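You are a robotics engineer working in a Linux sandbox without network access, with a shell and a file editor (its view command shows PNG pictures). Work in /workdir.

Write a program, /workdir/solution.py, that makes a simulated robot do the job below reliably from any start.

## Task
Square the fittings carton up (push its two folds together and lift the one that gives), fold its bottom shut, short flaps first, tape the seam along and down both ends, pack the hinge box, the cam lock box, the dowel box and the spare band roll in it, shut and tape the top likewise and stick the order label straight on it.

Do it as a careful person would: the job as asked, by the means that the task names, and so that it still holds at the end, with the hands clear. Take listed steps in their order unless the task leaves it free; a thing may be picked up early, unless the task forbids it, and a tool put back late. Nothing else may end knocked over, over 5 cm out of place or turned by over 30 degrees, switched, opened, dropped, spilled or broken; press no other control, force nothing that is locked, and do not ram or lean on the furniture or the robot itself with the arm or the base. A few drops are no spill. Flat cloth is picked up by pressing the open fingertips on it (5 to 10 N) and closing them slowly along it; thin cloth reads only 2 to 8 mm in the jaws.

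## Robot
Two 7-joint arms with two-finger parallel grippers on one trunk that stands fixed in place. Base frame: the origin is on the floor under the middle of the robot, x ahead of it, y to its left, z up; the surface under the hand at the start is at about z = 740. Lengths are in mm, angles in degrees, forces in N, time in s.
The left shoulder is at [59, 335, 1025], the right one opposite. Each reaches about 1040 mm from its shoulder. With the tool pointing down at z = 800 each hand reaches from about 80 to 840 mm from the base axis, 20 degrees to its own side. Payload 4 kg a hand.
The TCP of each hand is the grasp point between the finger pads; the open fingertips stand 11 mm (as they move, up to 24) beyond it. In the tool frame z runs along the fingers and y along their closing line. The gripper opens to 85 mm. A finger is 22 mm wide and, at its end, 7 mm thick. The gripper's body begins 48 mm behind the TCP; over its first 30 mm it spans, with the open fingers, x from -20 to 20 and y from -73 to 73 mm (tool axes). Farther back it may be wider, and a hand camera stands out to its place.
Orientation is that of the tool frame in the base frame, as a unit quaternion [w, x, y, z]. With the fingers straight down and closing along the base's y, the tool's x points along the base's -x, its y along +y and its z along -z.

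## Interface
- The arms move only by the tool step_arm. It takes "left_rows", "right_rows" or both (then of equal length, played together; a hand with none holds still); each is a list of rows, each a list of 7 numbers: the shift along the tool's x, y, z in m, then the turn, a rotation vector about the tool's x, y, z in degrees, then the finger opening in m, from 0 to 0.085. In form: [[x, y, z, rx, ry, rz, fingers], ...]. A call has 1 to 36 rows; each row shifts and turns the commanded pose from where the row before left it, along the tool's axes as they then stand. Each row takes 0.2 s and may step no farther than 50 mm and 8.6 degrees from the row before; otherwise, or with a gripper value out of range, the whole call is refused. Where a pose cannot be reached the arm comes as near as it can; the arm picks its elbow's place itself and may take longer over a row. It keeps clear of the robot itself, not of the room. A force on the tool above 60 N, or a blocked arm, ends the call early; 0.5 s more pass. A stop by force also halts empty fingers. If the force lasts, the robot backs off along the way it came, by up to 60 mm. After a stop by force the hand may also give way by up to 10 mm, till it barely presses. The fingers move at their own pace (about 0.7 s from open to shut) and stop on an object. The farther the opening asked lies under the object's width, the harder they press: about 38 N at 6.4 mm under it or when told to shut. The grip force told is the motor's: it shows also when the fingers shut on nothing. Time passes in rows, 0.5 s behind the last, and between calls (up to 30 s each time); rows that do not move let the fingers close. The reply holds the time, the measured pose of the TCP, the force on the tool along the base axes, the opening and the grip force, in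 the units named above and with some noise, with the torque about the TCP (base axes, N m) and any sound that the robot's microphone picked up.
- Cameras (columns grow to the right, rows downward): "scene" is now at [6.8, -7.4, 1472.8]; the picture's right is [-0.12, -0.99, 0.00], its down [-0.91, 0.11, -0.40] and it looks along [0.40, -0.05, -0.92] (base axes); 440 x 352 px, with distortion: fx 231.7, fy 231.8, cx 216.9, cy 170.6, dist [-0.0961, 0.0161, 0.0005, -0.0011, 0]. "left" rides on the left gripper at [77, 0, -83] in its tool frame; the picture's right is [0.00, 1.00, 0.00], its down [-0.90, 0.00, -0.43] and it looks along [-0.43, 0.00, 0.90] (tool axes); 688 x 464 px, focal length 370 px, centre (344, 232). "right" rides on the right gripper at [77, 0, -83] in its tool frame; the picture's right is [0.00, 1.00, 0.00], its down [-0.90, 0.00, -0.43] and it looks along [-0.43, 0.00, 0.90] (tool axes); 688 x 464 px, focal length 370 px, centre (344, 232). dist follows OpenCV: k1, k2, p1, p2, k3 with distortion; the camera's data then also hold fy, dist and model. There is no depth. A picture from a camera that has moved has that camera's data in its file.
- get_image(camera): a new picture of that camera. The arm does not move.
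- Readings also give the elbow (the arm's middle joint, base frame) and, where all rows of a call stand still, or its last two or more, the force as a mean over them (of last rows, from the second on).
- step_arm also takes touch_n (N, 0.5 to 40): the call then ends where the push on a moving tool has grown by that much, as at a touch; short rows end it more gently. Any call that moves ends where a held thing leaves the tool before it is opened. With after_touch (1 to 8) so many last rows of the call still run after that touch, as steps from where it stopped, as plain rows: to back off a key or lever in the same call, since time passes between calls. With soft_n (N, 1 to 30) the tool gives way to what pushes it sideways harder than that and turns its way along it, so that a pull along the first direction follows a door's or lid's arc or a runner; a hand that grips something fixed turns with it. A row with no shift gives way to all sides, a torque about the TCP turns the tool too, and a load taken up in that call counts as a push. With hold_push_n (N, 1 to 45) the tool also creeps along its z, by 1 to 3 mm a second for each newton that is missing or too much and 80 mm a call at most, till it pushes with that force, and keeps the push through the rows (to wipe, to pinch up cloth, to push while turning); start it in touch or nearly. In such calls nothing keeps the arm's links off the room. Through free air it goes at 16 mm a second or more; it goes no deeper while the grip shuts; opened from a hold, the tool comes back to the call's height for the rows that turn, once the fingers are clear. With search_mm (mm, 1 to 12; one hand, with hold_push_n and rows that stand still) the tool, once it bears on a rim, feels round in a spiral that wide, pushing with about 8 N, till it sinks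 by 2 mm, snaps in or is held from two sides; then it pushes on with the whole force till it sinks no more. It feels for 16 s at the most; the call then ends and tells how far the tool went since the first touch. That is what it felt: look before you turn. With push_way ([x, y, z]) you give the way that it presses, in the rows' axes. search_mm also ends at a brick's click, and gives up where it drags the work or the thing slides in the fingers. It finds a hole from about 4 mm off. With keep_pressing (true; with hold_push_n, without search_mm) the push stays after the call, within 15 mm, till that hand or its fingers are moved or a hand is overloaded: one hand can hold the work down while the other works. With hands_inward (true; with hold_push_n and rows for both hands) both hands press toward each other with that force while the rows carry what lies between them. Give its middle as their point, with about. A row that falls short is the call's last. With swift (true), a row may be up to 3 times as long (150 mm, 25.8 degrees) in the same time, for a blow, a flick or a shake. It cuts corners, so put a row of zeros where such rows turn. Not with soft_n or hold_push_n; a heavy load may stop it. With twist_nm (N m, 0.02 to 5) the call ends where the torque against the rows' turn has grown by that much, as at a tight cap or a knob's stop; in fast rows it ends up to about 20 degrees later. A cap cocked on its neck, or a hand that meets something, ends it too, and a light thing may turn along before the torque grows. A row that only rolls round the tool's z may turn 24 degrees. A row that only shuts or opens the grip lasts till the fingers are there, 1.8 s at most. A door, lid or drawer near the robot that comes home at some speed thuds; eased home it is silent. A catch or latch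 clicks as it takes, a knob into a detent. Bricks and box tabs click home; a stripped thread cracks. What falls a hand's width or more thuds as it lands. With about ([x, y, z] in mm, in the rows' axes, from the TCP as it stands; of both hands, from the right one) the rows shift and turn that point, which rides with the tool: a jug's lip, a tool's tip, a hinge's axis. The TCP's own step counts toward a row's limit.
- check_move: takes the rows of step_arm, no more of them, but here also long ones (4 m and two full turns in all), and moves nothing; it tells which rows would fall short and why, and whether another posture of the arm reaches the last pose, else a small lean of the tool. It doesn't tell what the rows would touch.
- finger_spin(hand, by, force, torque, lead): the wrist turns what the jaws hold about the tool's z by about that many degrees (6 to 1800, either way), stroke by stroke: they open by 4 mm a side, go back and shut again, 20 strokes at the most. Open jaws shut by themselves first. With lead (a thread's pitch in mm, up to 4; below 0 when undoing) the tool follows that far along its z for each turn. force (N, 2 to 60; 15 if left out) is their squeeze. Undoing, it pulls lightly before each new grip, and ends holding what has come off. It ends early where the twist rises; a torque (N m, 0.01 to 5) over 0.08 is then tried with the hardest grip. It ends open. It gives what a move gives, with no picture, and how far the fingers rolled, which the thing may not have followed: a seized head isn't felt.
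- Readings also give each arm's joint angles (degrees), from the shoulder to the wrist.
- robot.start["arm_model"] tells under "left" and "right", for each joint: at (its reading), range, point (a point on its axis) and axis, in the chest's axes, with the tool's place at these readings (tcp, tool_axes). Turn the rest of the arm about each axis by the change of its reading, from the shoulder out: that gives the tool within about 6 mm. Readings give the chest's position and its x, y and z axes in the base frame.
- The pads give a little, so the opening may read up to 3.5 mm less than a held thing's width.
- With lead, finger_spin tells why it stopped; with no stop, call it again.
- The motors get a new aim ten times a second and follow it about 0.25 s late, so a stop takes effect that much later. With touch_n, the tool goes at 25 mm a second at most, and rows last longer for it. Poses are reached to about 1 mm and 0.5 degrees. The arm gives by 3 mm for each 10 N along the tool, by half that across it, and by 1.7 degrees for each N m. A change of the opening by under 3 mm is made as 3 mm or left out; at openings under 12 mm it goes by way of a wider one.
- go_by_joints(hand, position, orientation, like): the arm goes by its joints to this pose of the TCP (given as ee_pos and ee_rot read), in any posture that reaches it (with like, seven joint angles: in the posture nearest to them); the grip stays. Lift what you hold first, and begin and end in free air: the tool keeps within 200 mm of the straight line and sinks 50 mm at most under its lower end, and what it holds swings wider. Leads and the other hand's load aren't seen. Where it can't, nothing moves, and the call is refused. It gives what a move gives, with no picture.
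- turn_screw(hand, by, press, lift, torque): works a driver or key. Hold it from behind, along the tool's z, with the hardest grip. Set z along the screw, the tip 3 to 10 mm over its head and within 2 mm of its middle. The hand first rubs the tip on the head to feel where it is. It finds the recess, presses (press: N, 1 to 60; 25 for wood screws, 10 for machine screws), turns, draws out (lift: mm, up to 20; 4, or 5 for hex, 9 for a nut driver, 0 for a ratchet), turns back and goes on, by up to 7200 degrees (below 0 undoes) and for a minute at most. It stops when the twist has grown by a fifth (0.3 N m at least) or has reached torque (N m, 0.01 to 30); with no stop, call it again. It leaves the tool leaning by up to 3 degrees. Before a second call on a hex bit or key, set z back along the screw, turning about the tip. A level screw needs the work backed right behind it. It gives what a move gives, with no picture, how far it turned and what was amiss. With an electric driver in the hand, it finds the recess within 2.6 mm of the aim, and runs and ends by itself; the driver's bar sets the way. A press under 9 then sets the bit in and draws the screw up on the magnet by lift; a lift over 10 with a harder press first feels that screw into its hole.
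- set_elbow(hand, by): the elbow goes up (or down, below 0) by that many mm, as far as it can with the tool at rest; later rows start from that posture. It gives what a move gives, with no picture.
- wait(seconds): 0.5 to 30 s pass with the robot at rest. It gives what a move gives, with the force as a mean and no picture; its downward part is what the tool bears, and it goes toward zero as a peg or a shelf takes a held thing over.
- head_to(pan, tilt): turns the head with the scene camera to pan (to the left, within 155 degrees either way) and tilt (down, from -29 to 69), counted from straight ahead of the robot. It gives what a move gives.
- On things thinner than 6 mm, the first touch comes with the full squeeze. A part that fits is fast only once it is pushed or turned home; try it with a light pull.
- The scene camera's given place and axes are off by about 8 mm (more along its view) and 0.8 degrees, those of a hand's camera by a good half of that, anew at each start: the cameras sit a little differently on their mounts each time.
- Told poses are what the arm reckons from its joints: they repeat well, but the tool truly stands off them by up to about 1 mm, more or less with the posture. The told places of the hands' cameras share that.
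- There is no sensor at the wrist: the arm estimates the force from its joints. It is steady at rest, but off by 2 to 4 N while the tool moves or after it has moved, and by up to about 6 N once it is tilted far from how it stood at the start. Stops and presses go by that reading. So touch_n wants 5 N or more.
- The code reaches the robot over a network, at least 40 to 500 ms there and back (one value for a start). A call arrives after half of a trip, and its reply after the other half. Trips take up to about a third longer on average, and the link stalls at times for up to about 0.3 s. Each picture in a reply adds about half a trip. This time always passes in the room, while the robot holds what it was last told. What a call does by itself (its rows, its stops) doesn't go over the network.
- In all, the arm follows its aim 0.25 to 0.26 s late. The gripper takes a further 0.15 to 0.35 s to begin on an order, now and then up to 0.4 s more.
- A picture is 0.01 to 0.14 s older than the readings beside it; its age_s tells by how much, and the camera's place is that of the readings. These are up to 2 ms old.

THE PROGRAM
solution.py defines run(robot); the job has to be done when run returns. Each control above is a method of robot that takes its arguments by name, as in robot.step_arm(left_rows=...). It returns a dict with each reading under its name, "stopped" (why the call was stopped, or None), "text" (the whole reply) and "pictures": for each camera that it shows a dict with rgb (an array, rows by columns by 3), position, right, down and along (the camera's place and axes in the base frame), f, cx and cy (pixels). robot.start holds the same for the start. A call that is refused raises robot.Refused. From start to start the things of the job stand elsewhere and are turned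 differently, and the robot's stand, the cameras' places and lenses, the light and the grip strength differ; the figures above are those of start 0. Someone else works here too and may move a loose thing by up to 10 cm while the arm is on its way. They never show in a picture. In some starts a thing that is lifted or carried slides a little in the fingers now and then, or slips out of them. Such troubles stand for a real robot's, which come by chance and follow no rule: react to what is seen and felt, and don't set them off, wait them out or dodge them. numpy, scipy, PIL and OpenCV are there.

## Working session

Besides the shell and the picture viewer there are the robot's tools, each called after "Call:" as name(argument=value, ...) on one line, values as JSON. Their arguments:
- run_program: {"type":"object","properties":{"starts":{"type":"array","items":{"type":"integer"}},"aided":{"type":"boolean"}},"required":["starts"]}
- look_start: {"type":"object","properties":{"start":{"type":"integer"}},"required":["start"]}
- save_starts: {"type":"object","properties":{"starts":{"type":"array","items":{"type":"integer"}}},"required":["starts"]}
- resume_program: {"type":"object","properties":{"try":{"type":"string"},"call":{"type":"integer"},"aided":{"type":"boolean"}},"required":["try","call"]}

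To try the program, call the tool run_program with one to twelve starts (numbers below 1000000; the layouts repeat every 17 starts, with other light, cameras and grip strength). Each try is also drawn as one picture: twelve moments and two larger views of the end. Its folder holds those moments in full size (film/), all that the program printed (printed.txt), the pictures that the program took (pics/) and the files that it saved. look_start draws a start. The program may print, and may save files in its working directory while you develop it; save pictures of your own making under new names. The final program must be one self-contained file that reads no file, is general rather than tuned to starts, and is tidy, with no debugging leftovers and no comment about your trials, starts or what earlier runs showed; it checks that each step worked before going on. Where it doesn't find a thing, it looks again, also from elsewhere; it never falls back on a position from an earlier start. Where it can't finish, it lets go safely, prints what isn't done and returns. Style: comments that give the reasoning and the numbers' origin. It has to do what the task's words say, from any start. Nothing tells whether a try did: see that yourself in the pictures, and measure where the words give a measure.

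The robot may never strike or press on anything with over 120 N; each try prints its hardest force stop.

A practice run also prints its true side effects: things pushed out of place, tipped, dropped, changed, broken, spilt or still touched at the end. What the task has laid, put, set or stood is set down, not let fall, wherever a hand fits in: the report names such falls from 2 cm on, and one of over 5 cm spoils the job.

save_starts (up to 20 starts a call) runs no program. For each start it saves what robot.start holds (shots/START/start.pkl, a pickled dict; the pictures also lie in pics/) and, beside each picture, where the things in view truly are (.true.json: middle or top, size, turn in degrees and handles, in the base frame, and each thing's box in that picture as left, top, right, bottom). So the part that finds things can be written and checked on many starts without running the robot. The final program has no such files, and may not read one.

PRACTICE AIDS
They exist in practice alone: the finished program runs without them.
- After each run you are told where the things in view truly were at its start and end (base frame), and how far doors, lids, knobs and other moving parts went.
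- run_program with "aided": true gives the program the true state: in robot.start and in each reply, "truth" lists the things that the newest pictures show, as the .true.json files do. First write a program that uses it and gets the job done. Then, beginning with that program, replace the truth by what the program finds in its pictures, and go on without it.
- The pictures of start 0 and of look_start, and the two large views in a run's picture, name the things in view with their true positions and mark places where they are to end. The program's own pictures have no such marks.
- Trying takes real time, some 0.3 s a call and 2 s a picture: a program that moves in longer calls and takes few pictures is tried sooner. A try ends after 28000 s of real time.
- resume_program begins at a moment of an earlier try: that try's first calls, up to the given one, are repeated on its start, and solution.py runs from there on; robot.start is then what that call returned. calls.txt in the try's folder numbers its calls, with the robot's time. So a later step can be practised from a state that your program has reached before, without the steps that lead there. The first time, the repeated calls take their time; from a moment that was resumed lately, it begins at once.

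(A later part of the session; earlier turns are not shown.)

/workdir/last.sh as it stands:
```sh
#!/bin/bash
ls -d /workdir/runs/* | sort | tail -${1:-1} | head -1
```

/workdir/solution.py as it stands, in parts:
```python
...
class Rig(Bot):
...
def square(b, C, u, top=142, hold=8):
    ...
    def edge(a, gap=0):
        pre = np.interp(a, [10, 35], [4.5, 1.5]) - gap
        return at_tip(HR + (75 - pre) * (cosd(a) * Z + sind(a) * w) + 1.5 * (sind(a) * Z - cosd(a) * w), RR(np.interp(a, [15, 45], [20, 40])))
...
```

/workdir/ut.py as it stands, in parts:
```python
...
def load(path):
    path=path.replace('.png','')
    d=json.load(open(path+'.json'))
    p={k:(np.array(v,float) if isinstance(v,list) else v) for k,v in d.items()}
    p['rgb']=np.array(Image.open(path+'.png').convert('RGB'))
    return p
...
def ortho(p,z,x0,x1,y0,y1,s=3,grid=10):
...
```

View /workdir/v/a.png

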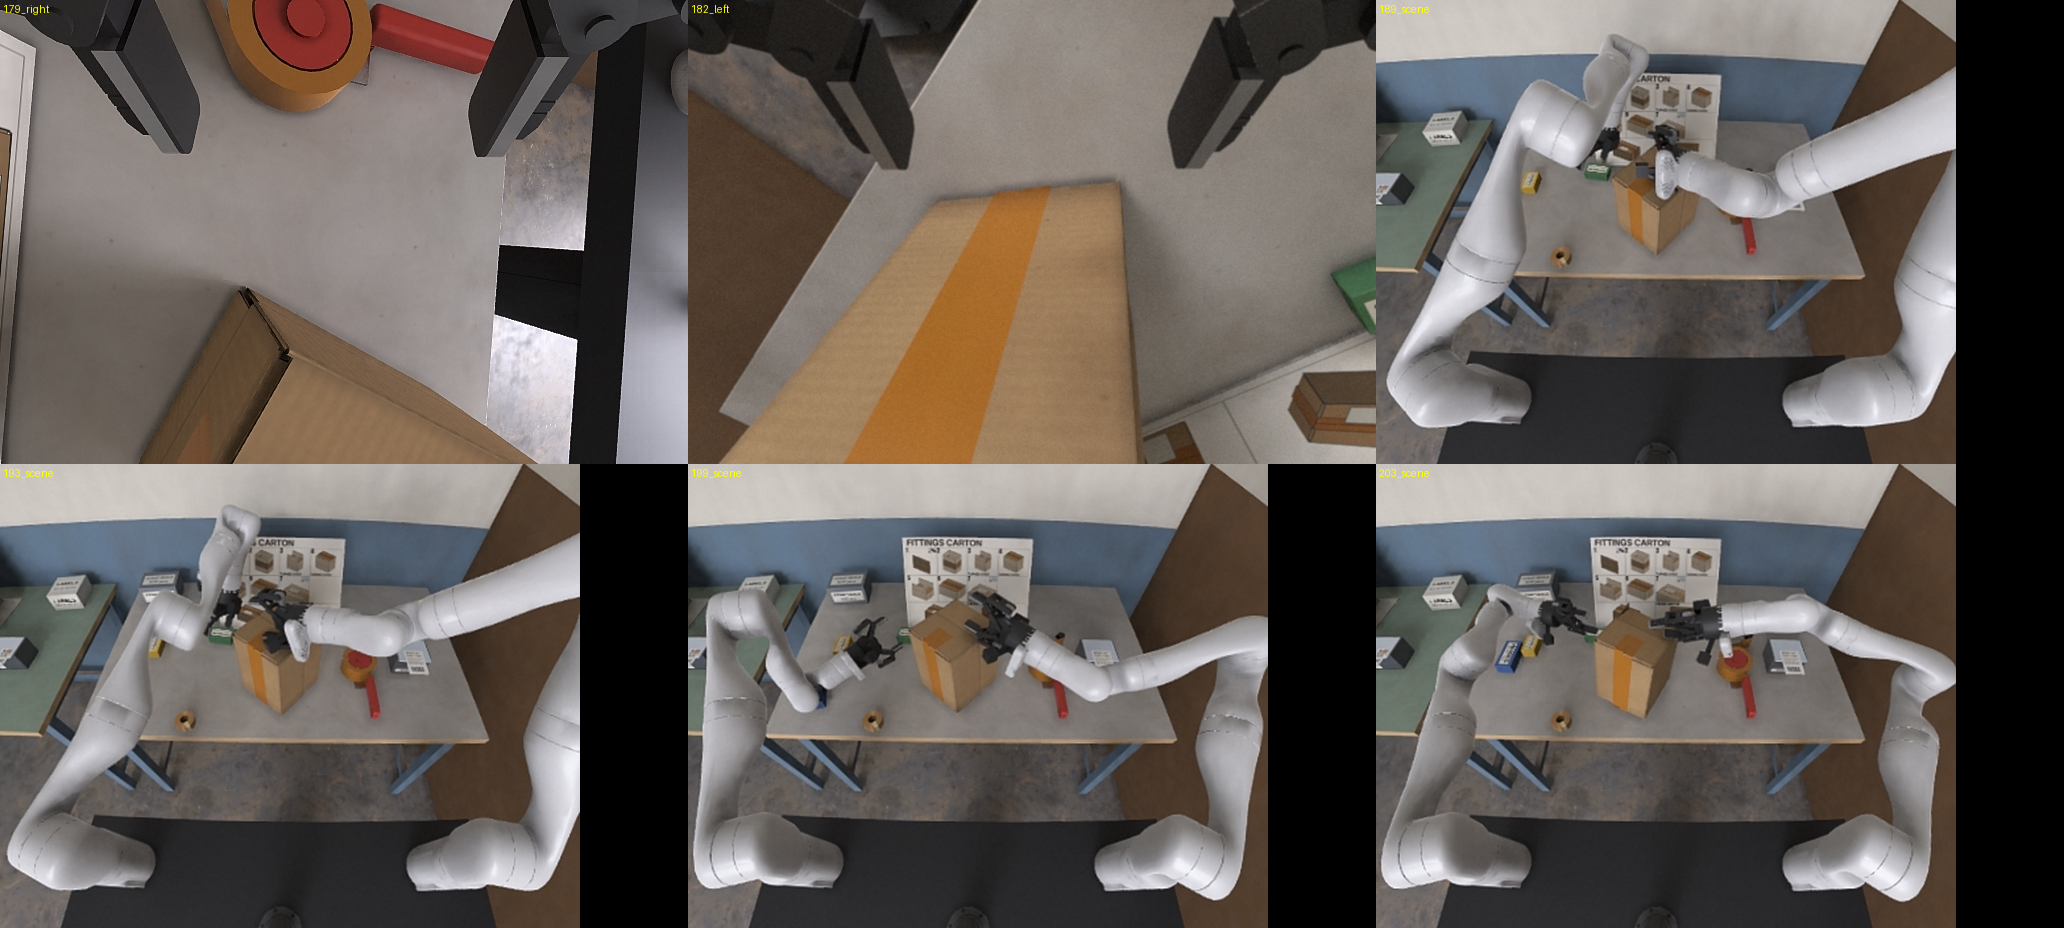

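```bash
cd /workdir; cut -c1-260 runs/029_start10/log.txt | head -12; ls runs/029_start10/film runs/029_start10/pics; sed -n 122,142p runs/029_start10/calls.txt
```

```text
4 over l[656 222 1006] e[-31 -54 -39] F[-1 1 -0] q[-11 72 -56 12 9 118 103] r[548 -261 1049] e[2 1 0] F[1 0 -3] q[-21 35 -54 72 28 87 -30] | 553,21,864 y-28 t90 W 92 92 87 B 90 90 90 90 T . 0 . .
7 down r[548 -262 778] e[2 0 1] F[2 0 -2] | 553,21,864 y-28 t90 W 92 92 87 B 90 90 90 90 T . . . .
[-0.4 -0.   0.1]
{'name': 'red tape gun', 'centre': [592.0, -244.0, 769.0], 'size': [307.0, 125.0, 58.0], 'yaw': 0.0, 'tilt': 0, 'foot_top_z': [740.0, 798.0], 'handles': [[498.0, -261.0, 769.0]]}
sweep cost right 1253.9
12 far l[656 223 1006] e[-31 -54 -39] F[-2 0 0] q[-11 72 -56 12 9 118 103] r[654 -116 960] e[-74 -101 42] F[1 0 0] q[4 74 -68 7 34 116 67] | 553,21,864 y-28 t90 W 92 92 87 B 90 90 90 90 T . 0 . .
sweep cost left 142.6
15 near l[443 160 902] e[15 -43 -19] F[0 0 -2] q[-58 70 -79 145 -27 -29 91] r[492 -105 1156] e[-119 130 189] F[1 0 -0] q[-13 50 -81 46 20 109 40] | 475,-35,854 y-110 t88 W . 92 87 B . 90 90 90 T 1 0 0 -3
17 above l[610 201 999] e[-33 -0 -18] F[-0 -0 -2] q[-42 39 -47 100 -40 37 44] r[525 -20 1100] e[2 3 84] F[1 0 0] q[43 48 20 25 -4 117 126] | 474,-34,854 y-129 t88 W . 92 87 B . 90 90 90 T 1 0 0 -3
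18 down l[702 222 881] e[67 34 15] F[-1 2 -2] q[-34 58 -40 85 -35 35 48] r[539 75 985] e[8 85 119] F[1 0 0] q[45 66 17 7 -6 118 116] | 474,-34,854 y-129 t88 W . 92 87 B . 90 90 90 T 1 0 0 -3
19 squeeze l[687 210 864] e[63 45 -3] F[-0 1 0] r[557 65 975] e[14 51 108] F[1 0 0] | 474,-34,854 y-129 t88 W . 92 87 B . 90 90 90 T 1 0 0 -3
20 turned l[651 194 905] e[23 32 -18] F[-0 -1 0] q[32 58 31 45 -6 90 -62] r[553 20 1017] e[5 9 94] F[2 -4 6] q[3 29 -42 125 -21 -37 106] | 474,-27,854 y-131 t88 W . 92 87 B . 90 90 90 T 1 0 0 -3
runs/029_start10/film:
00_230s.png
01_243s.png
02_257s.png
03_272s.png
04_286s.png
05_292s.png
06_328s.png
07_338s.png
08_346s.png
09_361s.png
10_368s.png
11_368s.png

runs/029_start10/pics:
166_scene.json
166_scene.png
171_right.json
171_right.png
177_right.json
177_right.png
179_right.json
179_right.png
182_left.json
182_left.png
189_scene.json
189_scene.png
193_scene.json
193_scene.png
199_scene.json
199_scene.png
203_scene.json
203_scene.png
122 292.3 s step_arm
123 292.5 s get_image
124 294.7 s step_arm
125 296.2 s step_arm
126 297.6 s step_arm
127 302.1 s step_arm
128 302.3 s get_image
129 304.2 s step_arm
130 306.8 s step_arm
131 308.7 s step_arm
132 310.9 s step_arm
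133 311.1 s get_image
134 315.0 s step_arm
135 315.1 s get_image
136 317.7 s step_arm
137 321.7 s step_arm
138 321.9 s get_image
139 324.1 s step_arm
140 327.9 s step_arm
141 329.8 s step_arm
142 332.1 s step_arm
```

View /workdir/runs/029_start10/film.png

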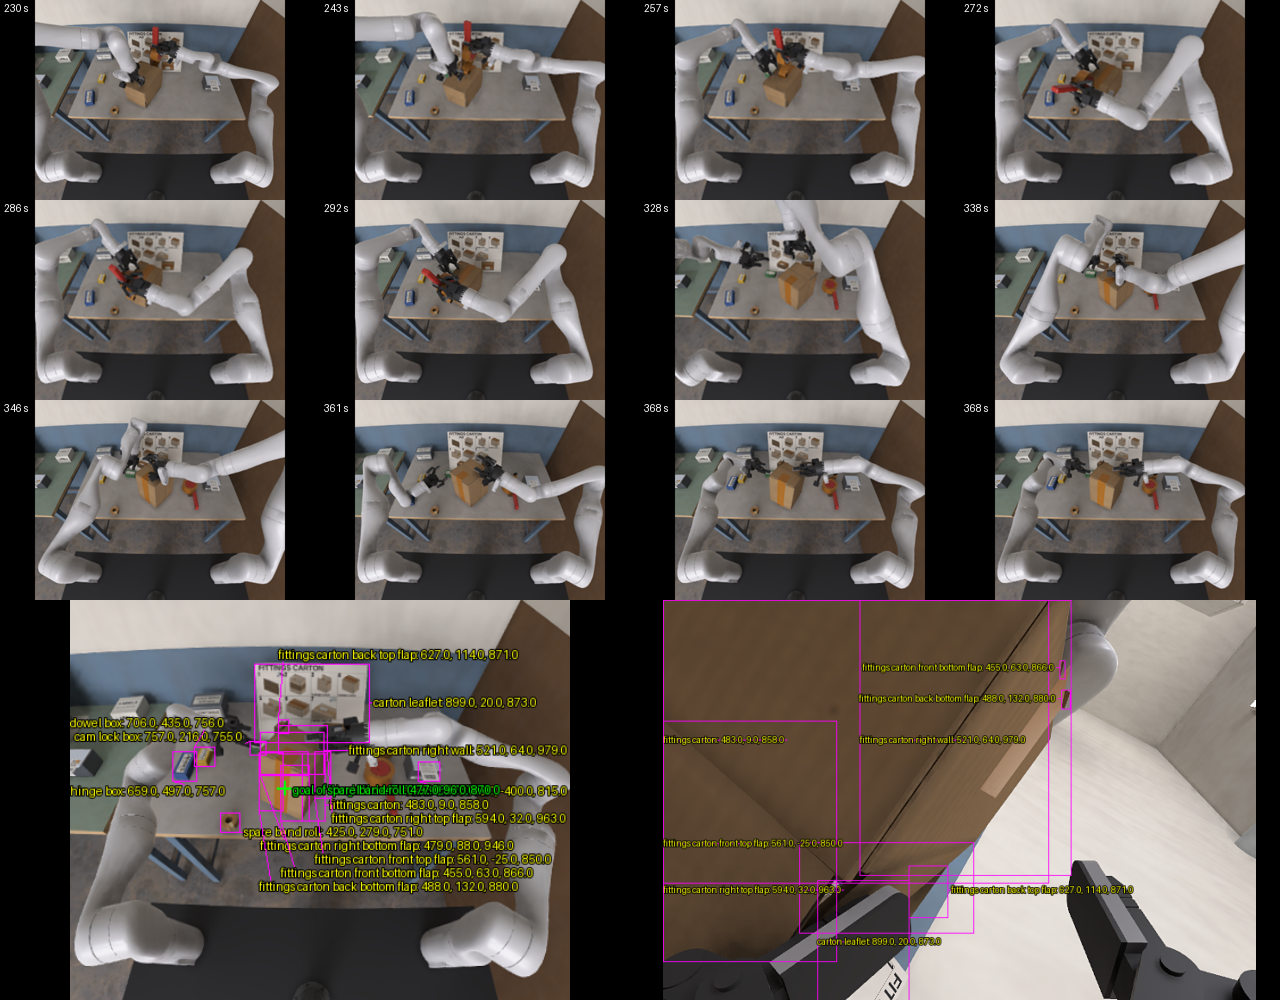

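```bash
cd /workdir
python3 - <<'E'
import pickle,json,numpy as np
for s in range(17):
    st=pickle.load(open(f'shots/{s}/start.pkl','rb'))
    th={}
    for c in ['scene','right','left']:
        for t in json.load(open(f'shots/{s}/pics/000_{c}.true.json'))['things']: th[t['name']]=t
    lf=th.get('carton leaflet',{})
    print(s,st['chest position'],np.round(st['chest axes'][0],3),th['fittings carton']['foot_top_z'],lf.get('centre'),lf.get('size'),lf.get('yaw'),[round(st['pictures'][c]['f'],1) for c in ('scene','left','right')], th['hinge box']['size'], th['order label']['centre'][2])
print(st.keys()); print(st['pictures']['left'].keys(), st['pictures']['scene'].keys())
print(st['arm_model']['left'])
E
cat kin.py | head -20; grep -h leaflet runs/029_start10/log.txt
```

```text
0 [0.0, 0.0, 1024.9] [ 1. -0.  0.] [740.0, 743.0] None None None [231.7, 370.1, 370.1] [110.0, 55.0, 35.0] 815.0
1 [-0.1, 0.0, 1024.8] [ 1. -0.  0.] [740.0, 743.0] None None None [250.2, 370.1, 370.1] [110.0, 55.0, 35.0] 815.0
2 [0.0, 0.1, 1025.0] [1. 0. 0.] [740.0, 743.0] None None None [241.6, 370.1, 370.1] [110.0, 55.0, 35.0] 815.0
3 [-0.1, -0.1, 1024.8] [ 1. -0.  0.] [740.0, 743.0] None None None [211.9, 370.1, 370.1] [110.0, 55.0, 35.0] 815.0
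4 [-0.0, 0.1, 1024.6] [ 1. -0.  0.] [740.0, 743.0] None None None [205.0, 370.1, 370.1] [110.0, 55.0, 35.0] 815.0
5 [-0.0, 0.1, 1024.8] [ 1. -0.  0.] [740.0, 743.0] None None None [224.0, 370.1, 370.1] [110.0, 55.0, 35.0] 815.0
6 [-0.1, 0.0, 1024.9] [ 1. -0.  0.] [740.0, 743.0] None None None [240.5, 370.1, 370.1] [110.0, 55.0, 35.0] 815.0
7 [-0.2, 0.1, 1024.8] [ 1. -0.  0.] [740.0, 743.0] None None None [228.7, 370.1, 370.1] [110.0, 55.0, 35.0] 815.0
8 [-0.1, -0.1, 1024.8] [ 1. -0.  0.] [740.0, 743.0] None None None [231.9, 370.1, 370.1] [110.0, 55.0, 35.0] 815.0
9 [-0.0, 0.0, 1024.6] [ 1. -0.  0.] [740.0, 743.0] None None None [244.5, 370.1, 370.1] [110.0, 55.0, 35.0] 815.0
10 [-0.1, 0.2, 1024.8] [ 1. -0.  0.] [740.0, 743.0] None None None [228.3, 370.1, 370.1] [110.0, 55.0, 35.0] 815.0
11 [-0.1, -0.2, 1024.7] [ 1. -0.  0.] [740.0, 743.0] None None None [235.7, 370.1, 370.1] [110.0, 55.0, 35.0] 815.0
12 [0.1, 0.2, 1024.8] [ 1. -0.  0.] [740.0, 743.0] None None None [228.5, 370.1, 370.1] [110.0, 55.0, 35.0] 815.0
13 [-0.1, 0.0, 1024.8] [ 1. -0.  0.] [740.0, 743.0] None None None [208.1, 370.1, 370.1] [110.0, 55.0, 35.0] 815.0
14 [-0.0, 0.2, 1024.8] [ 1. -0.  0.] [740.0, 743.0] None None None [199.8, 370.1, 370.1] [110.0, 55.0, 35.0] 815.0
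15 [-0.2, 0.0, 1024.7] [ 1. -0.  0.] [740.0, 743.0] None None None [225.0, 370.1, 370.1] [110.0, 55.0, 35.0] 815.0
16 [-0.1, 0.0, 1024.7] [ 1. -0.  0.] [740.0, 743.0] None None None [241.8, 370.1, 370.1] [110.0, 55.0, 35.0] 815.0
dict_keys(['stopped', 'text', 'time_s', 'left_ee_pos', 'left_ee_rot', 'left_wrist_force', 'left_wrist_torque', 'left_opening', 'left_grip_force', 'left_joint angles', 'left_elbow', 'right_ee_pos', 'right_ee_rot', 'right_wrist_force', 'right_wrist_torque', 'right_opening', 'right_grip_force', 'right_joint angles', 'right_elbow', 'chest position', 'chest axes', 'head pan, tilt', 'pictures', 'arm_model'])
dict_keys(['position', 'right', 'down', 'along', 'f', 'cx', 'cy', 'age_s', 'rgb']) dict_keys(['position', 'right', 'down', 'along', 'f', 'cx', 'cy', 'fy', 'dist', 'model', 'age_s', 'rgb'])
{'at': [-49.28, 38.98, -92.53, 91.62, 38.93, 90.25, 136.27], 'range': [[-175.0, 175.0], [-126.0, 126.0], [-175.0, 175.0], [2.0, 145.0], [-175.0, 175.0], [-117.0, 117.0], [-175.0, 175.0]], 'point': [[60.0, 330.0, -128.4], [55.9, 333.5, 0.0], [137.4, 438.0, 163.5], [220.3, 534.7, 331.1], [367.6, 387.2, 336.3], [444.0, 313.8, 336.9], [444.1, 313.5, 169.4]], 'axis': [[0.0, 0.0, -1.0], [-0.7579, 0.6523, 0.0], [0.4104, 0.4768, 0.7773], [0.54, 0.5598, -0.6285], [0.723, -0.6909, 0.0058], [0.6909, 0.723, -0.0001], [0.001, -0.0011, -1.0]], 'slides': [False, False, False, False, False, False, False], 'tcp': [444.2, 313.4, 27.4], 'tool_axes': [[-1.0, -0.0006, -0.001], [-0.0006, 1.0, -0.0011], [0.001, -0.0011, -1.0]]}
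import pickle, numpy as np, math
from scipy.spatial.transform import Rotation as Rot
class Arm:
    def __init__(s, m, chest):
        s.q0=np.array(m['at']); s.lo,s.hi=np.array(m['range']).T
        s.pt=np.array(m['point'])+chest; s.ax=np.array(m['axis']); s.ax/=np.linalg.norm(s.ax,axis=1)[:,None]
        s.tcp=np.array(m['tcp'])+chest
        U,_,Vt=np.linalg.svd(np.array(m['tool_axes']).T); s.Rt=U@Vt
        s.K=[np.array([[0,-a[2],a[1]],[a[2],0,-a[0]],[-a[1],a[0],0]]) for a in s.ax]; s.K2=[k@k for k in s.K]
    def fk(s,q):
        R=np.eye(3); t=np.zeros(3); P=[];A=[]
        for i,d in enumerate(np.radians(q-s.q0)):
            P.append(R@s.pt[i]+t); A.append(R@s.ax[i])
            Ri=np.eye(3)+math.sin(d)*s.K[i]+(1-math.cos(d))*s.K2[i]
            t=t+R@(s.pt[i]-Ri@s.pt[i]); R=R@Ri
        return R@s.tcp+t,R@s.Rt,np.array(P),np.array(A)
    def ik(s,p,R,q,it=60,centre=0.15):
        q=np.array(q,float); mid=(s.lo+s.hi)/2; half=(s.hi-s.lo)/2
        for k in range(it):
            p1,R1,P,A=s.fk(q)
carton leaflet {'name': 'carton leaflet', 'centre': [899.0, 20.0, 873.0], 'size': [420.0, 193.0, 265.0], 'yaw': -90.0, 'tilt': 0, 'foot_top_z': [740.0, 1005.0]}
```

```bash
mkdir -p /workdir/src; cd /workdir; cat > src/core.py <<'E'
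import math
import re

import cv2
import numpy as np
from scipy.optimize import least_squares, minimize
from scipy.spatial.transform import Rotation

LEFT, RIGHT = 'left', 'right'
HANDS = (LEFT, RIGHT)
SIDE = {LEFT: 1, RIGHT: -1}
X, Y, Z = np.eye(3)
TABLE = 740.0


class Trouble(Exception):
    """A step did not work out."""


class Slipped(Trouble):
    """What a hand carried has left its fingers."""


def expect(good, what):
    if not good:
        raise Trouble(what)


# ---------------------------------------------------------------- geometry

def vec(*a):
    return np.array(a, float)


def norm(v):
    return float(np.linalg.norm(v))


def unit(v):
    return np.asarray(v, float) / norm(v)


def sin(a):
    return math.sin(math.radians(a))


def cos(a):
    return math.cos(math.radians(a))


def wrap(a, period=360):
    return (a + period / 2) % period - period / 2


def heading(yaw):
    return vec(cos(yaw), sin(yaw), 0)


def yaw_of(v):
    return math.degrees(math.atan2(v[1], v[0]))


def turned(axis, angle):
    return Rotation.from_rotvec(unit(axis) * math.radians(angle)).as_matrix()


def rotvec(R):
    return Rotation.from_matrix(R).as_rotvec()


def matrix(rv):
    return Rotation.from_rotvec(rv).as_matrix()


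def frame(z, x):
    """Tool axes with the fingers along z and the camera on the side of x."""
    z = unit(z)
    x = unit(x - z * (z @ x))
    return np.column_stack([x, np.cross(z, x), z])


def leaning(way, angle):
    """Direction of fingers that point down and, by angle, toward way."""
    return -Z * cos(angle) + way * sin(angle)


def tip_length(opening):
    """How far the fingertips stand beyond the TCP; they swing on an arc."""
    return float(np.interp(opening, [0, 20, 40, 60, 85], [23, 23.5, 21.8, 18, 10.3]))


def by_tip(point, R, opening=0):
    """The pose that has the middle between the fingertips at point."""
    return point - R[:, 2] * tip_length(opening), R, opening


def shifted(pose, by):
    return (pose[0] + by,) + tuple(pose[1:])


# ---------------------------------------------------------------- the arms

WRIST = 308.0           # from the TCP back to the wrist's bend, by the arm model
NEAR, FAR = 250, 730    # wrist to shoulder, with the elbow at the ends of its range


class Arm:
    """Kinematics from the robot's own arm model, to choose poses that it can follow."""

    def __init__(self, model, chest):
        self.q0 = vec(*model['at'])
        self.limit = np.array(model['range'])[:, 1]
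        self.low = np.array(model['range'])[:, 0]
        self.points = np.array(model['point']) + chest
        self.axes = np.array([unit(a) for a in model['axis']])
        self.cross = [np.cross(np.eye(3), a) for a in self.axes]
        self.tcp = vec(*model['tcp']) + chest
        self.tool = matrix(rotvec(np.array(model['tool_axes']).T))
        self.shoulder = self.points[1]

    def forward(self, q):
        R, t, points, axes = np.eye(3), np.zeros(3), [], []
        for p, a, K, d in zip(self.points, self.axes, self.cross, np.radians(q - self.q0)):
            points.append(R @ p + t)
            axes.append(R @ a)
            R = R @ (np.eye(3) + math.sin(d) * K + (1 - math.cos(d)) * K @ K)
            t = points[-1] - R @ p
        return R @ self.tcp + t, R @ self.tool, np.array(points), np.array(axes)

    def follow(self, q, pose, steps=10):
        """Joint angles at pose, reached from q, and the miss in mm (a radian counts 300)."""
        middle, half = (self.limit + self.low) / 2, (self.limit - self.low) / 2
        for k in range(steps + 1):
            p, R, points, axes = self.forward(q)
            miss = np.r_[(pose[0] - p) / 300, rotvec(pose[1] @ R.T)]
            if k == steps:
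                return q, 300 * norm(miss)
            J = np.vstack([np.cross(axes, p - points).T / 300, axes.T])
            inverse = J.T @ np.linalg.inv(J @ J.T + 1e-4 * np.eye(6))
            dq = inverse @ miss * min(1, .4 / (norm(miss) + 1e-9))
            if k < steps - 3:       # the elbow's freedom keeps the joints off their ends
                dq -= (np.eye(7) - inverse @ J) @ (.15 * ((q - middle) / half) ** 5)
            q = np.clip(q + np.degrees(dq), self.low, self.limit)

    def to_wrist(self, pose):
        return pose[0] - WRIST * pose[1][:, 2] - self.shoulder

    def room(self, *poses):
        """How far the wrist stays inside its reach; its inner end is met sooner in practice."""
        reach = [norm(self.to_wrist(pose)) for pose in poses]
        return min(FAR - max(reach), min(reach) - NEAR - 30)

    def within_reach(self, pose):
        d = self.to_wrist(pose)
        return shifted(pose, unit(d) * np.clip(norm(d), NEAR + 40, FAR - 15) - d)


class Body:
    """The robot, moved by absolute poses (position, axes, opening); None leaves a part as it is."""

    def __init__(self, robot):
        self.robot, self.now = robot, dict(robot.start)
        chest = vec(*self.now['chest position'])
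        self.arm = {h: Arm(self.now['arm_model'][h], chest) for h in HANDS}
        self.aim = {h: (*self.pose(h), min(85, self.opening(h))) for h in HANDS}
        self.carrying = set()
        self.heard = ''

    def call(self, name, **arguments):
        try:
            reply = getattr(self.robot, name)(**arguments)
        except self.robot.Refused as refusal:
            raise Trouble(f'the robot refused {name}: {refusal}')
        self.now.update(reply)
        self.heard += ' '.join(re.findall('heard:(.*)', reply['text']))
        return reply

    def pose(self, hand):
        w, x, y, z = self.now[hand + '_ee_rot']
        return vec(*self.now[hand + '_ee_pos']), Rotation.from_quat([x, y, z, w]).as_matrix()

    def opening(self, hand):
        return self.now[hand + '_opening']

    def joints(self, hand):
        return vec(*self.now[hand + '_joint angles'])

    def force(self, hand):
        return vec(*self.now[hand + '_wrist_force'])

    def lag(self, hand):
        """How far the tool is held off its aim: about 0.7 mm per newton, and less noisy than the force."""
        return self.pose(hand)[0] - self.aim[hand][0]

    def wait(self, seconds):
        self.call('wait', seconds=seconds)

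    def _rows(self, ways, mm, deg):
        """Cuts ways of equal length into steps of at most mm and deg."""
        rows, last = [], dict(self.aim)
        for goals in zip(*ways.values()):
            legs, n = {}, 1
            for h, goal in zip(ways, goals):
                new = tuple(a if b is None else b for a, b in zip(last[h], (*goal, None, None)))
                shift, turn = new[0] - last[h][0], rotvec(last[h][1].T @ new[1])
                n = max(n, math.ceil(max(norm(shift) / mm, math.degrees(norm(turn)) / deg) - 1e-6))
                legs[h], last[h] = (last[h], shift, turn, new[2]), new
            rows += [{h: (old[0] + shift * k / n, old[1] @ matrix(turn * k / n), opening)
                      for h, (old, shift, turn, opening) in legs.items()} for k in range(1, n + 1)]
        return rows

    def move(self, mm=40, deg=7, rest=1, touch=None, **ways):
        """Moves the named hands together through a pose or a list of poses each.

        Returns whether it ended at a touch."""
        ways = {h: way if isinstance(way, list) else [way] for h, way in ways.items()}
        rows = self._rows(ways, mm, deg)
        rows += rows[-1:] * rest
        stops = 0
        while rows:
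            before, batch = dict(self.aim), {h + '_rows': [] for h in rows[0]}
            for row in rows[:36]:
                for h, (p, R, opening) in row.items():
                    p0, R0, _ = self.aim[h]
                    step = [*R0.T @ (p - p0) / 1000, *np.degrees(rotvec(R0.T @ R)), opening / 1000]
                    batch[h + '_rows'].append([float(v) for v in step])
                    self.aim[h] = row[h]
            stop = self.call('step_arm', **batch, **({'touch_n': touch} if touch else {}))['stopped']
            if not stop:
                rows = rows[36:]
                continue
            # Any stop sets the aims of both hands to where they are.
            self.aim = {h: (*self.pose(h), self.aim[h][2]) for h in HANDS}
            if touch and 'touch' in stop:
                return True
            expect('left the tool' in stop and stops < 4, stop)
            if any(h + ' hand' in stop for h in self.carrying):
                raise Slipped('it slipped out of the fingers')
            # Two fingertips that only rested on card count as a grip too: go on from there.
            stops += 1
            done = re.search(r'row (\d+)', stop)
            rows = [{**before, **row} for row in rows[min(int(done[1]) if done else len(rows), len(rows), 36) - 1:]]
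            rows = self._rows({h: [rows[0][h]] for h in HANDS}, mm, deg) + rows[1:]
        for h in ways:
            if norm(self.lag(h)) > 24:
                self.aim[h] = (*self.pose(h), self.aim[h][2])
                raise Trouble(f'the {h} hand did not get where it was sent')
        return False

    def shift(self, opening=None, mm=40, rest=1, **shifts):
        ways = {h: (self.aim[h][0] + by, None, opening) for h, by in shifts.items()}
        return self.move(mm=mm, rest=rest, **ways)

    def grip(self, hand, opening):
        self.move(rest=3, **{hand: (None, None, opening)})

    def route(self, hand, goal, then=()):
        """A way to goal through free air and its cost, rolling the way round that the wrist can follow."""
        arm, (p0, R0, _) = self.arm[hand], self.aim[hand]
        axis = np.cross(R0[:, 2], goal[1][:, 2])
        tilt = axis / (norm(axis) + 1e-9) * math.atan2(norm(axis), R0[:, 2] @ goal[1][:, 2])
        roll = yaw_of(((matrix(tilt) @ R0).T @ goal[1])[:, 0])
        routes = []
        for r in (roll, roll - math.copysign(360, roll)):
            way = [arm.within_reach((p0 + f * (goal[0] - p0), matrix(f * tilt) @ R0 @ turned(Z, f * r), *goal[2:]))
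                   for f in np.arange(1, 8) / 8] + [goal]
            q, cost = self.joints(hand), abs(r) / 100
            for pose in (*way, *then):
                q, miss = arm.follow(q, pose)
                cost += miss + max(0, abs(q[6]) - 160) / 5
            routes.append((cost, way))
            if cost < 2.5:
                break
        return min(routes, key=lambda route: route[0])

    def fly(self, **goals):
        self.move(mm=48, deg=8.4, **{h: self.route(h, goal)[1] for h, goal in goals.items()})
E
cat > src/skills.py <<'E'


# ---------------------------------------------------------------- the carton

# Measured on the carton: 220 x 150 x 96 inside, of 3 mm board, with flaps of 75.
HALF_LENGTH, HALF_WIDTH, HALF_HEIGHT = 113.0, 78.0, 49.5      # outside, shut
SHORT_HINGE, LONG_HINGE = 44.5, 48.0      # from the middle of the walls
FLAP = 75.0
ON_SIDE, ON_FLAPS, ON_BOTTOM = TABLE + 78.5, TABLE + 124, TABLE + 49.5    # height of that middle
CREASE_TIME = 10        # a crease held this long springs back by 40 %; longer gains nothing


class Place:
    """A thing's middle and yaw; u runs along it and w across, to the left of u."""

    def __init__(self, x, y, z, yaw):
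        self.middle, self.yaw = vec(x, y, z), yaw
        self.u, self.w = heading(yaw), heading(yaw + 90)

    def at(self, u=0, w=0, z=0):
        return self.middle + u * self.u + w * self.w + z * Z

    def but(self, z=None, yaw=None):
        return Place(*self.middle[:2], self.middle[2] if z is None else z, self.yaw if yaw is None else yaw)

    def toward(self, other, f):
        return Place(*self.middle + f * (other.middle - self.middle), self.yaw + f * (other.yaw - self.yaw))

    def facing(self, yaw):
        """The same place of a symmetric thing, with u as near to yaw as can be."""
        return self.but(yaw=yaw + wrap(self.yaw - yaw, 180))


def park(body, *hands, beside=0):
    """Up and out to the hand's own side, with the camera to the front."""
    R = frame(leaning(X, 20), X)
    body.fly(**{h: (vec(500, beside / 2 + SIDE[h] * 360, 1080), R) for h in hands})


def fold_poses(flat, along=0):
    """Shut fingertips at the two folds. Flat finger faces would lock both layers in dead centre,
    so they lean, and a corner meets the lower layer on the left and the upper one on the right."""
    u = flat.u
    return (by_tip(flat.at(-203, along, 2), frame(leaning(u, 10), -flat.w)),
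            by_tip(flat.at(202, along, 8), frame(leaning(-u, 10), -flat.w)))


def square_up(body, flat, along=0):
    """Squeezes the folds, lifts the right one on its arc, and creases the corners by going past square."""
    u = flat.u
    left, right = fold_poses(flat, along)
    body.fly(left=shifted(left, 130 * Z), right=shifted(right, 130 * Z))
    body.move(left=left, right=right, mm=20)
    body.shift(left=28 * u, right=-28 * u, mm=3, rest=2)
    tips = {h: body.pose(h)[0] + body.aim[h][1][:, 2] * tip_length(0) for h in HANDS}
    expect(abs((tips[RIGHT] - tips[LEFT]) @ u - 381) < 9, 'the fingers did not meet the folds')
    hub = tips[RIGHT] - 150 * (cos(2) * u + sin(2) * Z)

    def poses(angle):
        press = np.interp(angle, [10, 30, 50, 80], [16, 4, 2, 1])       # the squeeze fades as the fold gives
        short = np.interp(angle, [45, 80, 120, 140], [0, 5, 5, 1])      # the finger rolls onto the corner
        lean = np.interp(angle, [20, 85], [10, 33])                     # clear of the rising left wall
        slide = np.interp(angle, [30, 85], [0, 70]) * u                 # away from the goods
        roll = 7 * ((cos(10) - cos(lean)) * u + (sin(lean) - sin(10)) * Z)
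        diagonal = unit((220 + 150 * cos(angle)) * u + 150 * sin(angle) * Z)
        arc = (150 - short) * (cos(angle) * u + sin(angle) * Z)
        return (by_tip(tips[LEFT] + slide + press * u + roll, frame(leaning(u, lean), -flat.w)),
                by_tip(hub + slide + arc - press * diagonal, right[1]))

    way = [poses(a) for a in (10, 20, 30, 45, 60, 75, 85)]
    body.move(left=[p[0] for p in way], right=[p[1] for p in way], mm=8)
    body.shift(left=-25 * u + 30 * Z)
    body.shift(left=-90 * u + 200 * Z)
    body.move(right=[poses(a)[1] for a in range(93, 143, 7)], mm=8)
    body.wait(CREASE_TIME - 2)
    body.move(right=[poses(a)[1] for a in (133, 125, 116, 108, 99, 91)], mm=8, rest=2)
    body.shift(right=15 * Z + 3 * u, mm=5)
    body.shift(right=80 * Z + 60 * u)
    middle = hub + (70 - 116.5) * u - along * flat.w
    return Place(*middle[:2], ON_SIDE, flat.yaw)


SPREAD = 60     # of the fingertips that hold the carton: both stay on its 96 mm wall


def wall_pose(hand, place, half, tilt):
    """Fingertips on the wall that lies half from the middle, along u for the right hand and against it for the left.

    The hand leans out by 30 degrees to clear wall and flaps, and is swung about u by tilt."""
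    out = -SIDE[hand] * place.u
    down = turned(place.u, tilt) @ -Z
    R = frame(cos(30) * down - sin(30) * out, out)
    return by_tip(place.middle + half * out + 10 * R[:, 0], R, SPREAD)


def carry(body, start, end, half, flip=False, higher=0):
    """Squeezes the carton between both hands and brings it from start to end; u points to the right hand.

    A flip lifts it and turns its near side up; otherwise it slides on the table."""
    start, end = (p.but(z=p.middle[2] + higher) for p in (start, end))
    turn = 90 if flip else 0
    way = [(start.toward(end, f), turn * f) for f in np.linspace(0, 1, 5)]
    if flip:    # its farthest corner is 146 from the middle
        way = [(start, 0)] + [(p.but(z=TABLE + 165), t) for p, t in way] + [(end.but(z=end.middle[2] - 1), turn)]
    tilts = range(40, 71, 5) if flip else range(-30, 31, 5)

    def poses(hand, tilt, gap):
        return [wall_pose(hand, p, half + gap, tilt - t) for p, t in way]

    def ease(hand, tilt):
        return min(body.arm[hand].room(*poses(hand, tilt, 0)), 90) - abs(tilt - turn * .6) / 2

    tilt = {h: max(tilts, key=lambda t: ease(h, t)) for h in HANDS}
    above = lambda h, k: body.arm[h].within_reach(shifted(poses(h, tilt[h], 45)[k], (TABLE + 270 - way[k][0].middle[2]) * Z))
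    body.fly(**{h: above(h, 0) for h in HANDS})
    body.move(**{h: poses(h, tilt[h], 22)[0] for h in HANDS})
    body.move(mm=5, rest=2, **{h: poses(h, tilt[h], -7)[0] for h in HANDS})
    squeeze = lambda u: (body.lag(RIGHT) - body.lag(LEFT)) @ u
    expect(7 < squeeze(start.u) < 22, 'the carton is not between the hands')
    body.move(mm=15, deg=5, rest=2, **{h: poses(h, tilt[h], -7)[1:] for h in HANDS})
    held = squeeze(end.u)
    body.move(mm=8, **{h: poses(h, tilt[h], 22)[-1] for h in HANDS})
    body.move(**{h: above(h, -1) for h in HANDS})
    expect(held > 5, 'the carton slipped out of the hands')


def swing(body, start, end):
    """Yaws the standing carton: by its ends while they point more to the sides, else by its long walls."""
    stops = [start, end]
    if (abs(start.yaw) > 47) != (abs(end.yaw) > 47):
        stops.insert(1, start.toward(end, (math.copysign(47, start.yaw + end.yaw) - start.yaw) / (end.yaw - start.yaw)))
    for a, b in zip(stops, stops[1:]):
        by_ends = abs(a.yaw + b.yaw) / 2 > 47
        to_right = (-180 if a.yaw > 0 else 0) if by_ends else -90
        carry(body, a.but(yaw=a.yaw + to_right), b.but(yaw=b.yaw + to_right),
              HALF_LENGTH if by_ends else HALF_WIDTH, higher=15 if a.middle[2] < ON_SIDE else 0)


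def flap_pose(hinge, inward, angle, R, radius, gap=0, opening=0):
    """Fingertips on the outer face of a flap that is folded inward by angle."""
    along, face = cos(angle) * Z + sin(angle) * inward, sin(angle) * Z - cos(angle) * inward
    corner = 10.5 * abs(R[:, 0] @ face) + 6.5 * abs(R[:, 1] @ face)
    return by_tip(hinge + radius * along + (2.5 + corner + gap) * face, R, opening)


def fold_short_flaps(body, box):
    """Folds both at once, as one alone would push the carton away. Creased to 130 degrees,
    just short of the goods, they come to rest near 78."""
    def pose(hand, angle, gap=0):
        inward = SIDE[hand] * box.u
        hinge = box.at(z=SHORT_HINGE) - (HALF_LENGTH - 1.5) * inward
        return flap_pose(hinge, inward, angle, frame(leaning(inward, 15), -inward), 55, gap)

    body.fly(**{h: shifted(pose(h, 0, 35), 60 * Z) for h in HANDS})
    body.move(**{h: pose(h, 0, 15) for h in HANDS})
    body.move(mm=8, **{h: [pose(h, a) for a in (0, 15, 30, 45, 60, 75, 90, 105, 118, 130)] for h in HANDS})
    body.wait(CREASE_TIME)
    body.move(mm=8, **{h: [pose(h, a) for a in (115, 100, 85, 68)] for h in HANDS})
    body.shift(**{h: 90 * Z - SIDE[h] * 70 * box.u for h in HANDS})


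def fold_long_flaps(body, box):
    """A long flap jams on the short ones unless these lie flat, so the left hand holds them down
    for the right flap, which then holds them for the left one."""
    w = box.w
    hinge = {h: box.at(-70, SIDE[h] * (HALF_WIDTH - 1.5), LONG_HINGE) for h in HANDS}
    right = lambda lean: frame(leaning(w, lean), -w)

    def on_edge(angle, gap=0):
        """Pressing on the flap's edge pins the light carton, where a push on its face would slide it."""
        press = np.interp(angle, [10, 35], [4.5, 1.5]) - gap
        point = (FLAP - press) * (cos(angle) * Z + sin(angle) * w) + 1.5 * (sin(angle) * Z - cos(angle) * w)
        return by_tip(hinge[RIGHT] + point, right(np.interp(angle, [15, 45], [20, 40])))

    holding = by_tip(box.at(0, 30, LONG_HINGE - 6), frame(leaning(-w, 10), -w), 85)
    body.fly(right=shifted(on_edge(0, 50), -70 * w), left=shifted(holding, 125 * Z + 20 * w))
    body.move(left=[shifted(holding, 100 * Z), shifted(holding, 35 * Z)])
    body.move(left=holding, mm=8)
    body.move(right=on_edge(0, 20))
    body.move(right=[on_edge(a) for a in (0, 5, 10, 15, 20, 27, 35, 45)]
              + [flap_pose(hinge[RIGHT], w, a, right(50), r) for a, r in ((60, 60), (75, 52), (90, 45), (101, 45))],
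              mm=5, rest=2)
    expect(norm(body.lag(RIGHT)) < 13, 'the right long flap jams')
    left = lambda angle, gap=0: flap_pose(hinge[LEFT], -w, angle, frame(leaning(-w, 30), -w), 50, gap)
    body.move(left=shifted(holding, 105 * Z))
    body.move(left=[shifted(left(0, 25), 60 * Z), left(0, 15)])
    body.move(left=[left(a) for a in (0, 15, 30, 45, 60, 75, 90, 99)], mm=8, rest=2)
    expect(norm(body.lag(LEFT)) < 13, 'the left long flap jams')
    body.wait(CREASE_TIME)
    body.shift(mm=10, **{h: 70 * Z + SIDE[h] * 40 * w for h in HANDS})
    body.shift(**{h: 40 * Z + SIDE[h] * 70 * w for h in HANDS})


# ---------------------------------------------------------------- taping

ROLLER = vec(183, 32, 8)    # in the tool's axes, with the gun gripped just behind its roll


def gun_pose(box, u, height, lean, roller=ROLLER):
    """The pose that has the roller u along the seam and height over the top, with the gun nose down
    and its handle leaning toward the near end."""
    R = frame(box.w, leaning(box.u, lean))
    return box.at(u, 0, HALF_HEIGHT + height) - R @ roller, R


def hold_shut(body, box):
    """The left fingertips, one on each long flap, hold the near end down."""
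    pose = by_tip(box.at(-75, 0, HALF_HEIGHT - 9), frame(leaning(box.u, 12), -box.u), 56)
    body.fly(left=shifted(pose, 100 * Z))
    body.move(left=pose, mm=8, rest=2)
    expect(4 < body.lag(LEFT)[2] < 14, 'the long flaps do not lie shut')


def tape_seam(body, box, roller=ROLLER):
    """Up the far end, along the seam and down the near end, where a tilt brings the blade down."""
    way = lambda *points: [gun_pose(box, *p, roller) for p in points]
    body.fly(right=way((160, 40, 0))[0])
    body.move(right=way((145, -50, 0)), mm=15)
    body.heard = ''
    body.move(right=way((114, -50, 0)), mm=4, rest=5)
    body.move(right=way((114, -25, 0), (116, -5, 0), (118, 8, 0), (116, 15, 0), (105, 14, 0), (98, 8, 0), (40, 8, 0)), mm=4)
    expect('rip' in body.heard, 'the tape did not take')
    # The tape now holds the flaps: the left hand makes way and pins the carton from the side.
    aside = by_tip(box.at(0, 53, HALF_HEIGHT - 2), frame(leaning(-box.w, 45), -box.w), 60)
    body.shift(left=50 * Z)
    body.shift(left=100 * box.w)
    body.fly(left=shifted(aside, 45 * Z + 15 * box.w))
    body.move(left=shifted(aside, 20 * Z))
    body.move(left=aside, mm=6)
    body.move(right=way((0, 8, 10), (-40, 8, 25), (-80, 8, 40), (-105, 8, 47)), mm=5, deg=2.5)
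    body.move(right=way((-116, 9, 47), (-123, 3, 47), (-122, -8, 47), (-118, -30, 47), (-118, -55, 47)), mm=4)
    body.heard = ''
    body.move(right=way((-120, -55, 40), (-122, -55, 35)), mm=4, deg=2, rest=2)
    expect('snap' in body.heard, 'the tape was not cut')
    body.move(right=way((-145, -50, 30)), mm=6)
    body.move(right=way((-150, 60, 20)))
    body.shift(left=40 * Z, mm=15)


def take_gun(body, grip):
    R = frame(-Z, grip.u)
    body.fly(right=(grip.at(z=200), R, 50))
    body.move(right=(grip.at(z=50),))
    body.move(right=(grip.at(),), mm=20)
    body.grip(RIGHT, 0)
    expect(19 < body.opening(RIGHT) < 25, 'the handle of the tape gun is not in the fingers')
    body.carrying.add(RIGHT)
    body.move(right=(grip.at(z=300),), rest=0)


def lay_gun(body, grip):
    body.fly(right=(grip.at(z=300), frame(-Z, grip.u)))
    body.move(right=(grip.at(z=45),), rest=0)
    body.move(right=(grip.at(),), mm=6)
    body.carrying.discard(RIGHT)
    body.grip(RIGHT, 50)
    body.move(right=(grip.at(z=220),))


# ---------------------------------------------------------------- packing

FLOOR = TABLE + 6.5     # on the short bottom flaps; between them it is 3 lower
GRIP_HEIGHT = 27        # of the TCP over a good's foot: the fingertips end 5 to 9 over it


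def pack_pose(box, u, w, lean, size):
    """The fingers close along the carton and the camera points across it, over its middle. At the ends the
    hand is too wide to go down upright, so it leans and sets the good on its inner edge."""
    R = frame(leaning(np.sign(u) * box.u, lean), -np.sign(w) * box.w)
    floor = FLOOR if lean else FLOOR - 3
    height = GRIP_HEIGHT * cos(lean) + size[1] / 2 * sin(lean)
    return box.at(u, w, floor + height + .5 - box.middle[2]), R


def pack_good(body, good, size, box, u, w, lean, off=0):
    arm = body.arm[LEFT]
    goal = pack_pose(box, u, w, lean, size)
    options = []
    for way in (good.u, -good.u):
        point = good.middle - off * way
        point[2] = TABLE + GRIP_HEIGHT
        away = unit((point - arm.shoulder) * vec(1, 1, 0))
        for tilt in range(0, 31, 5):
            R = frame(leaning(away, tilt), way)
            if arm.room((point + 50 * Z, R)) > 5:
                break
        above = arm.within_reach((point + 130 * Z, R, 85))
        options.append((body.route(LEFT, above, [(point, R)])[0], point, R, above))
    _, point, R, above = min(options, key=lambda o: o[0])
    body.fly(left=above)
    body.move(left=(point + 50 * Z, R, size[1] + 22))
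    body.move(left=(point,), mm=15)
    body.grip(LEFT, size[1] - 4)
    expect(body.now['left_grip_force'] > 8, 'it is not in the fingers')
    body.carrying.add(LEFT)
    body.move(left=[(point + 50 * Z,), arm.within_reach((point + 220 * Z, R))], mm=25)
    body.fly(left=shifted(goal, 205 * Z))
    body.move(left=shifted(goal, 45 * Z), mm=25)
    body.move(left=goal, mm=6)
    body.carrying.discard(LEFT)
    body.grip(LEFT, size[1] + 8)
    body.shift(left=-35 * goal[1][:, 2], mm=6)
    body.shift(left=175 * Z)
E
cat > src/dbg.py <<'E'


LOG = open('log.txt', 'w')
def log(*a):
    print(*[np.round(x, 1) if isinstance(x, (np.ndarray, float)) else x for x in a], file=LOG, flush=True)
def truth(b):
    t = b.now.get('truth', [])
    if isinstance(t, dict): t = t['things']
    return {x['name'].replace('fittings carton ', '').replace('fittings ', ''): x for x in t}
def ts(b):
    t = truth(b); c = t.get('carton')
    o = '%d,%d,%d y%d t%d ' % (*c['centre'], c['yaw'], c['tilt']) if c else ''
    if 'inside' in t: o += 'I%d,%d,%d ' % tuple(t['inside']['top'])
    g = lambda n: '%d' % t[n]['now'] if n in t else '.'
    o += 'W ' + ' '.join(g(w + ' wall') for w in ('left', 'right', 'back'))
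    for e in ('bottom', 'top'):
        o += ' ' + e[0].upper() + ' ' + ' '.join(g('%s %s flap' % (w, e)) for w in ('left', 'right', 'front', 'back'))
    return o
def thing(b, n):
    t = truth(b).get(n)
    return '%s %s y%s t%s' % (n[:5], [int(v) for v in t['centre']], t['yaw'], t['tilt']) if t else n[:5] + ' -'
_call = Body.call
NCALL = [0]
def call(self, name, **kw):
    import sys
    r = _call(self, name, **kw); NCALL[0] += 1
    fr = sys._getframe(1)
    while fr.f_code.co_name in ('move', 'shift', 'grip', 'fly', 'wait', '<lambda>', 'snap'): fr = fr.f_back
    f = lambda v: '[' + ' '.join('%.0f' % x for x in v) + ']'
    if name != 'get_image':
        hs = [h for h in HANDS if h + '_rows' in kw]
        log(NCALL[0], '%s:%d' % (fr.f_code.co_name, fr.f_lineno), *['%s%s e%s F%s g%.0f' % (h[0], f(self.pose(h)[0]), f(self.lag(h)), f(self.force(h)), self.opening(h)) for h in hs],
            '|', ts(self), *re.findall('heard:(.*)', r['text']), 'STOP ' + r['stopped'][:110] if r['stopped'] else '', '#', *[f(self.joints(h)) for h in hs])
    return r
Body.call = call
def snap(b, cam='scene'): return b.call('get_image', camera=cam)['pictures'][cam]
E
cat > mk.sh <<'E'
#!/bin/bash
cd /workdir; cat $(for f in "$@"; do echo src/$f.py; done) > solution.py; python3 -m py_compile solution.py
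E
cat > lg.sh <<'E'
#!/bin/bash
# lg.sh [n] [grep]  (Q=1 keeps joints, D=dir)
cd /workdir; D=${D:-$(./last.sh)}
if [ -z "$Q" ]; then sed 's/ *#.*//' $D/log.txt; else cat $D/log.txt; fi | grep -E "${2:-.}" | cut -c1-${W:-220} | tail -n ${1:-60}; tail -n 8 $D/printed.txt | cut -c1-300; tail -1 $D/calls.txt
E
```

```text
(no output)
```

```bash
cd /workdir; python3 - <<'E'
s=open('src/skills.py').read()
old=s[s.index("    start, end = (p.but(z=p.middle[2] + higher)"):s.index("    tilts = range(40")]
new='''    turn = 90 if flip else 0
    way = [(start.toward(end, f), turn * f) for f in np.linspace(0, 1, 5)]
    if flip:    # its farthest corner is 146 from the middle
        way = [(start, 0)] + [(p.but(z=TABLE + 165), t) for p, t in way] + [(end.but(z=end.middle[2] - 1), turn)]
    higher = 18 if end.middle[2] < ON_SIDE else 0       # on its bottom it stands so low that the cameras would meet things
    way = [(Place(*p.middle + turned(p.u, turn - t) @ Z * higher, p.yaw), t) for p, t in way]
'''
s=s.replace(old,new).replace("half, flip=False, higher=0)","half, flip=False)").replace("HALF_LENGTH if by_ends else HALF_WIDTH, higher=15 if a.middle[2] < ON_SIDE else 0)","HALF_LENGTH if by_ends else HALF_WIDTH)")
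open('src/skills.py','w').write(s)
E
python3 - <<'E'
import sys; sys.path.insert(0,'/workdir')
from ut import *
import json
out={}
for s in range(17):
    p=load(f'/workdir/shots/{s}/pics/000_scene')
    th={}
    for c in ['scene','right','left']:
        for t in json.load(open(f'/workdir/shots/{s}/pics/000_{c}.true.json'))['things']: th[t['name']]=t
    im=ortho(p,740,150,1050,-700,700,s=.5,grid=0).astype(float)
    hsv=cv2.cvtColor(im.astype(np.uint8),cv2.COLOR_RGB2HSV).astype(float)
    g=im.mean(2)
    band=g[:,150:500]; prof=np.median(band,1); d=prof[:-3]-prof[3:]
    d[:280]=0; e=1050-2*(np.argmax(d)+1.5)
    white=(g>175)&(hsv[...,1]<50)
    rows=np.where(white[:230,150:480].sum(1)>35)[0]
    r=rows.max() if len(rows) else -1
    cols=np.where(white[max(0,r-12):r+1,100:480].any(0))[0]+100
    print(s,'edge',e,'leaf',1050-2*r, 700-2*cols.min(),700-2*cols.max(),'flat',th['fittings carton']['centre'][:2])
E
```

```text
0 edge 279.0 leaf 740 180 -256 flat [473.0, 12.0]
1 edge 375.0 leaf 776 38 -190 flat [520.0, 139.0]
2 edge 167.0 leaf 644 430 -166 flat [661.0, 174.0]
3 edge 325.0 leaf 782 242 -184 flat [543.0, 94.0]
4 edge 455.0 leaf 634 382 -156 flat [629.0, 211.0]
5 edge 337.0 leaf 778 188 -242 flat [515.0, 65.0]
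6 edge 409.0 leaf 734 76 -152 flat [622.0, 161.0]
7 edge 419.0 leaf 638 42 -148 flat [572.0, 152.0]
8 edge 375.0 leaf 852 138 -160 flat [502.0, 29.0]
9 edge 435.0 leaf 782 58 -156 flat [685.0, 230.0]
10 edge 371.0 leaf 810 164 -258 flat [565.0, 115.0]
11 edge 419.0 leaf 952 368 -204 flat [631.0, 148.0]
12 edge 309.0 leaf 740 282 -244 flat [515.0, 65.0]
13 edge 409.0 leaf 776 -46 -226 flat [662.0, 140.0]
14 edge 363.0 leaf 850 234 -112 flat [570.0, 76.0]
15 edge 415.0 leaf 892 500 -258 flat [528.0, 55.0]
16 edge 315.0 leaf 794 228 -138 flat [468.0, 90.0]
```

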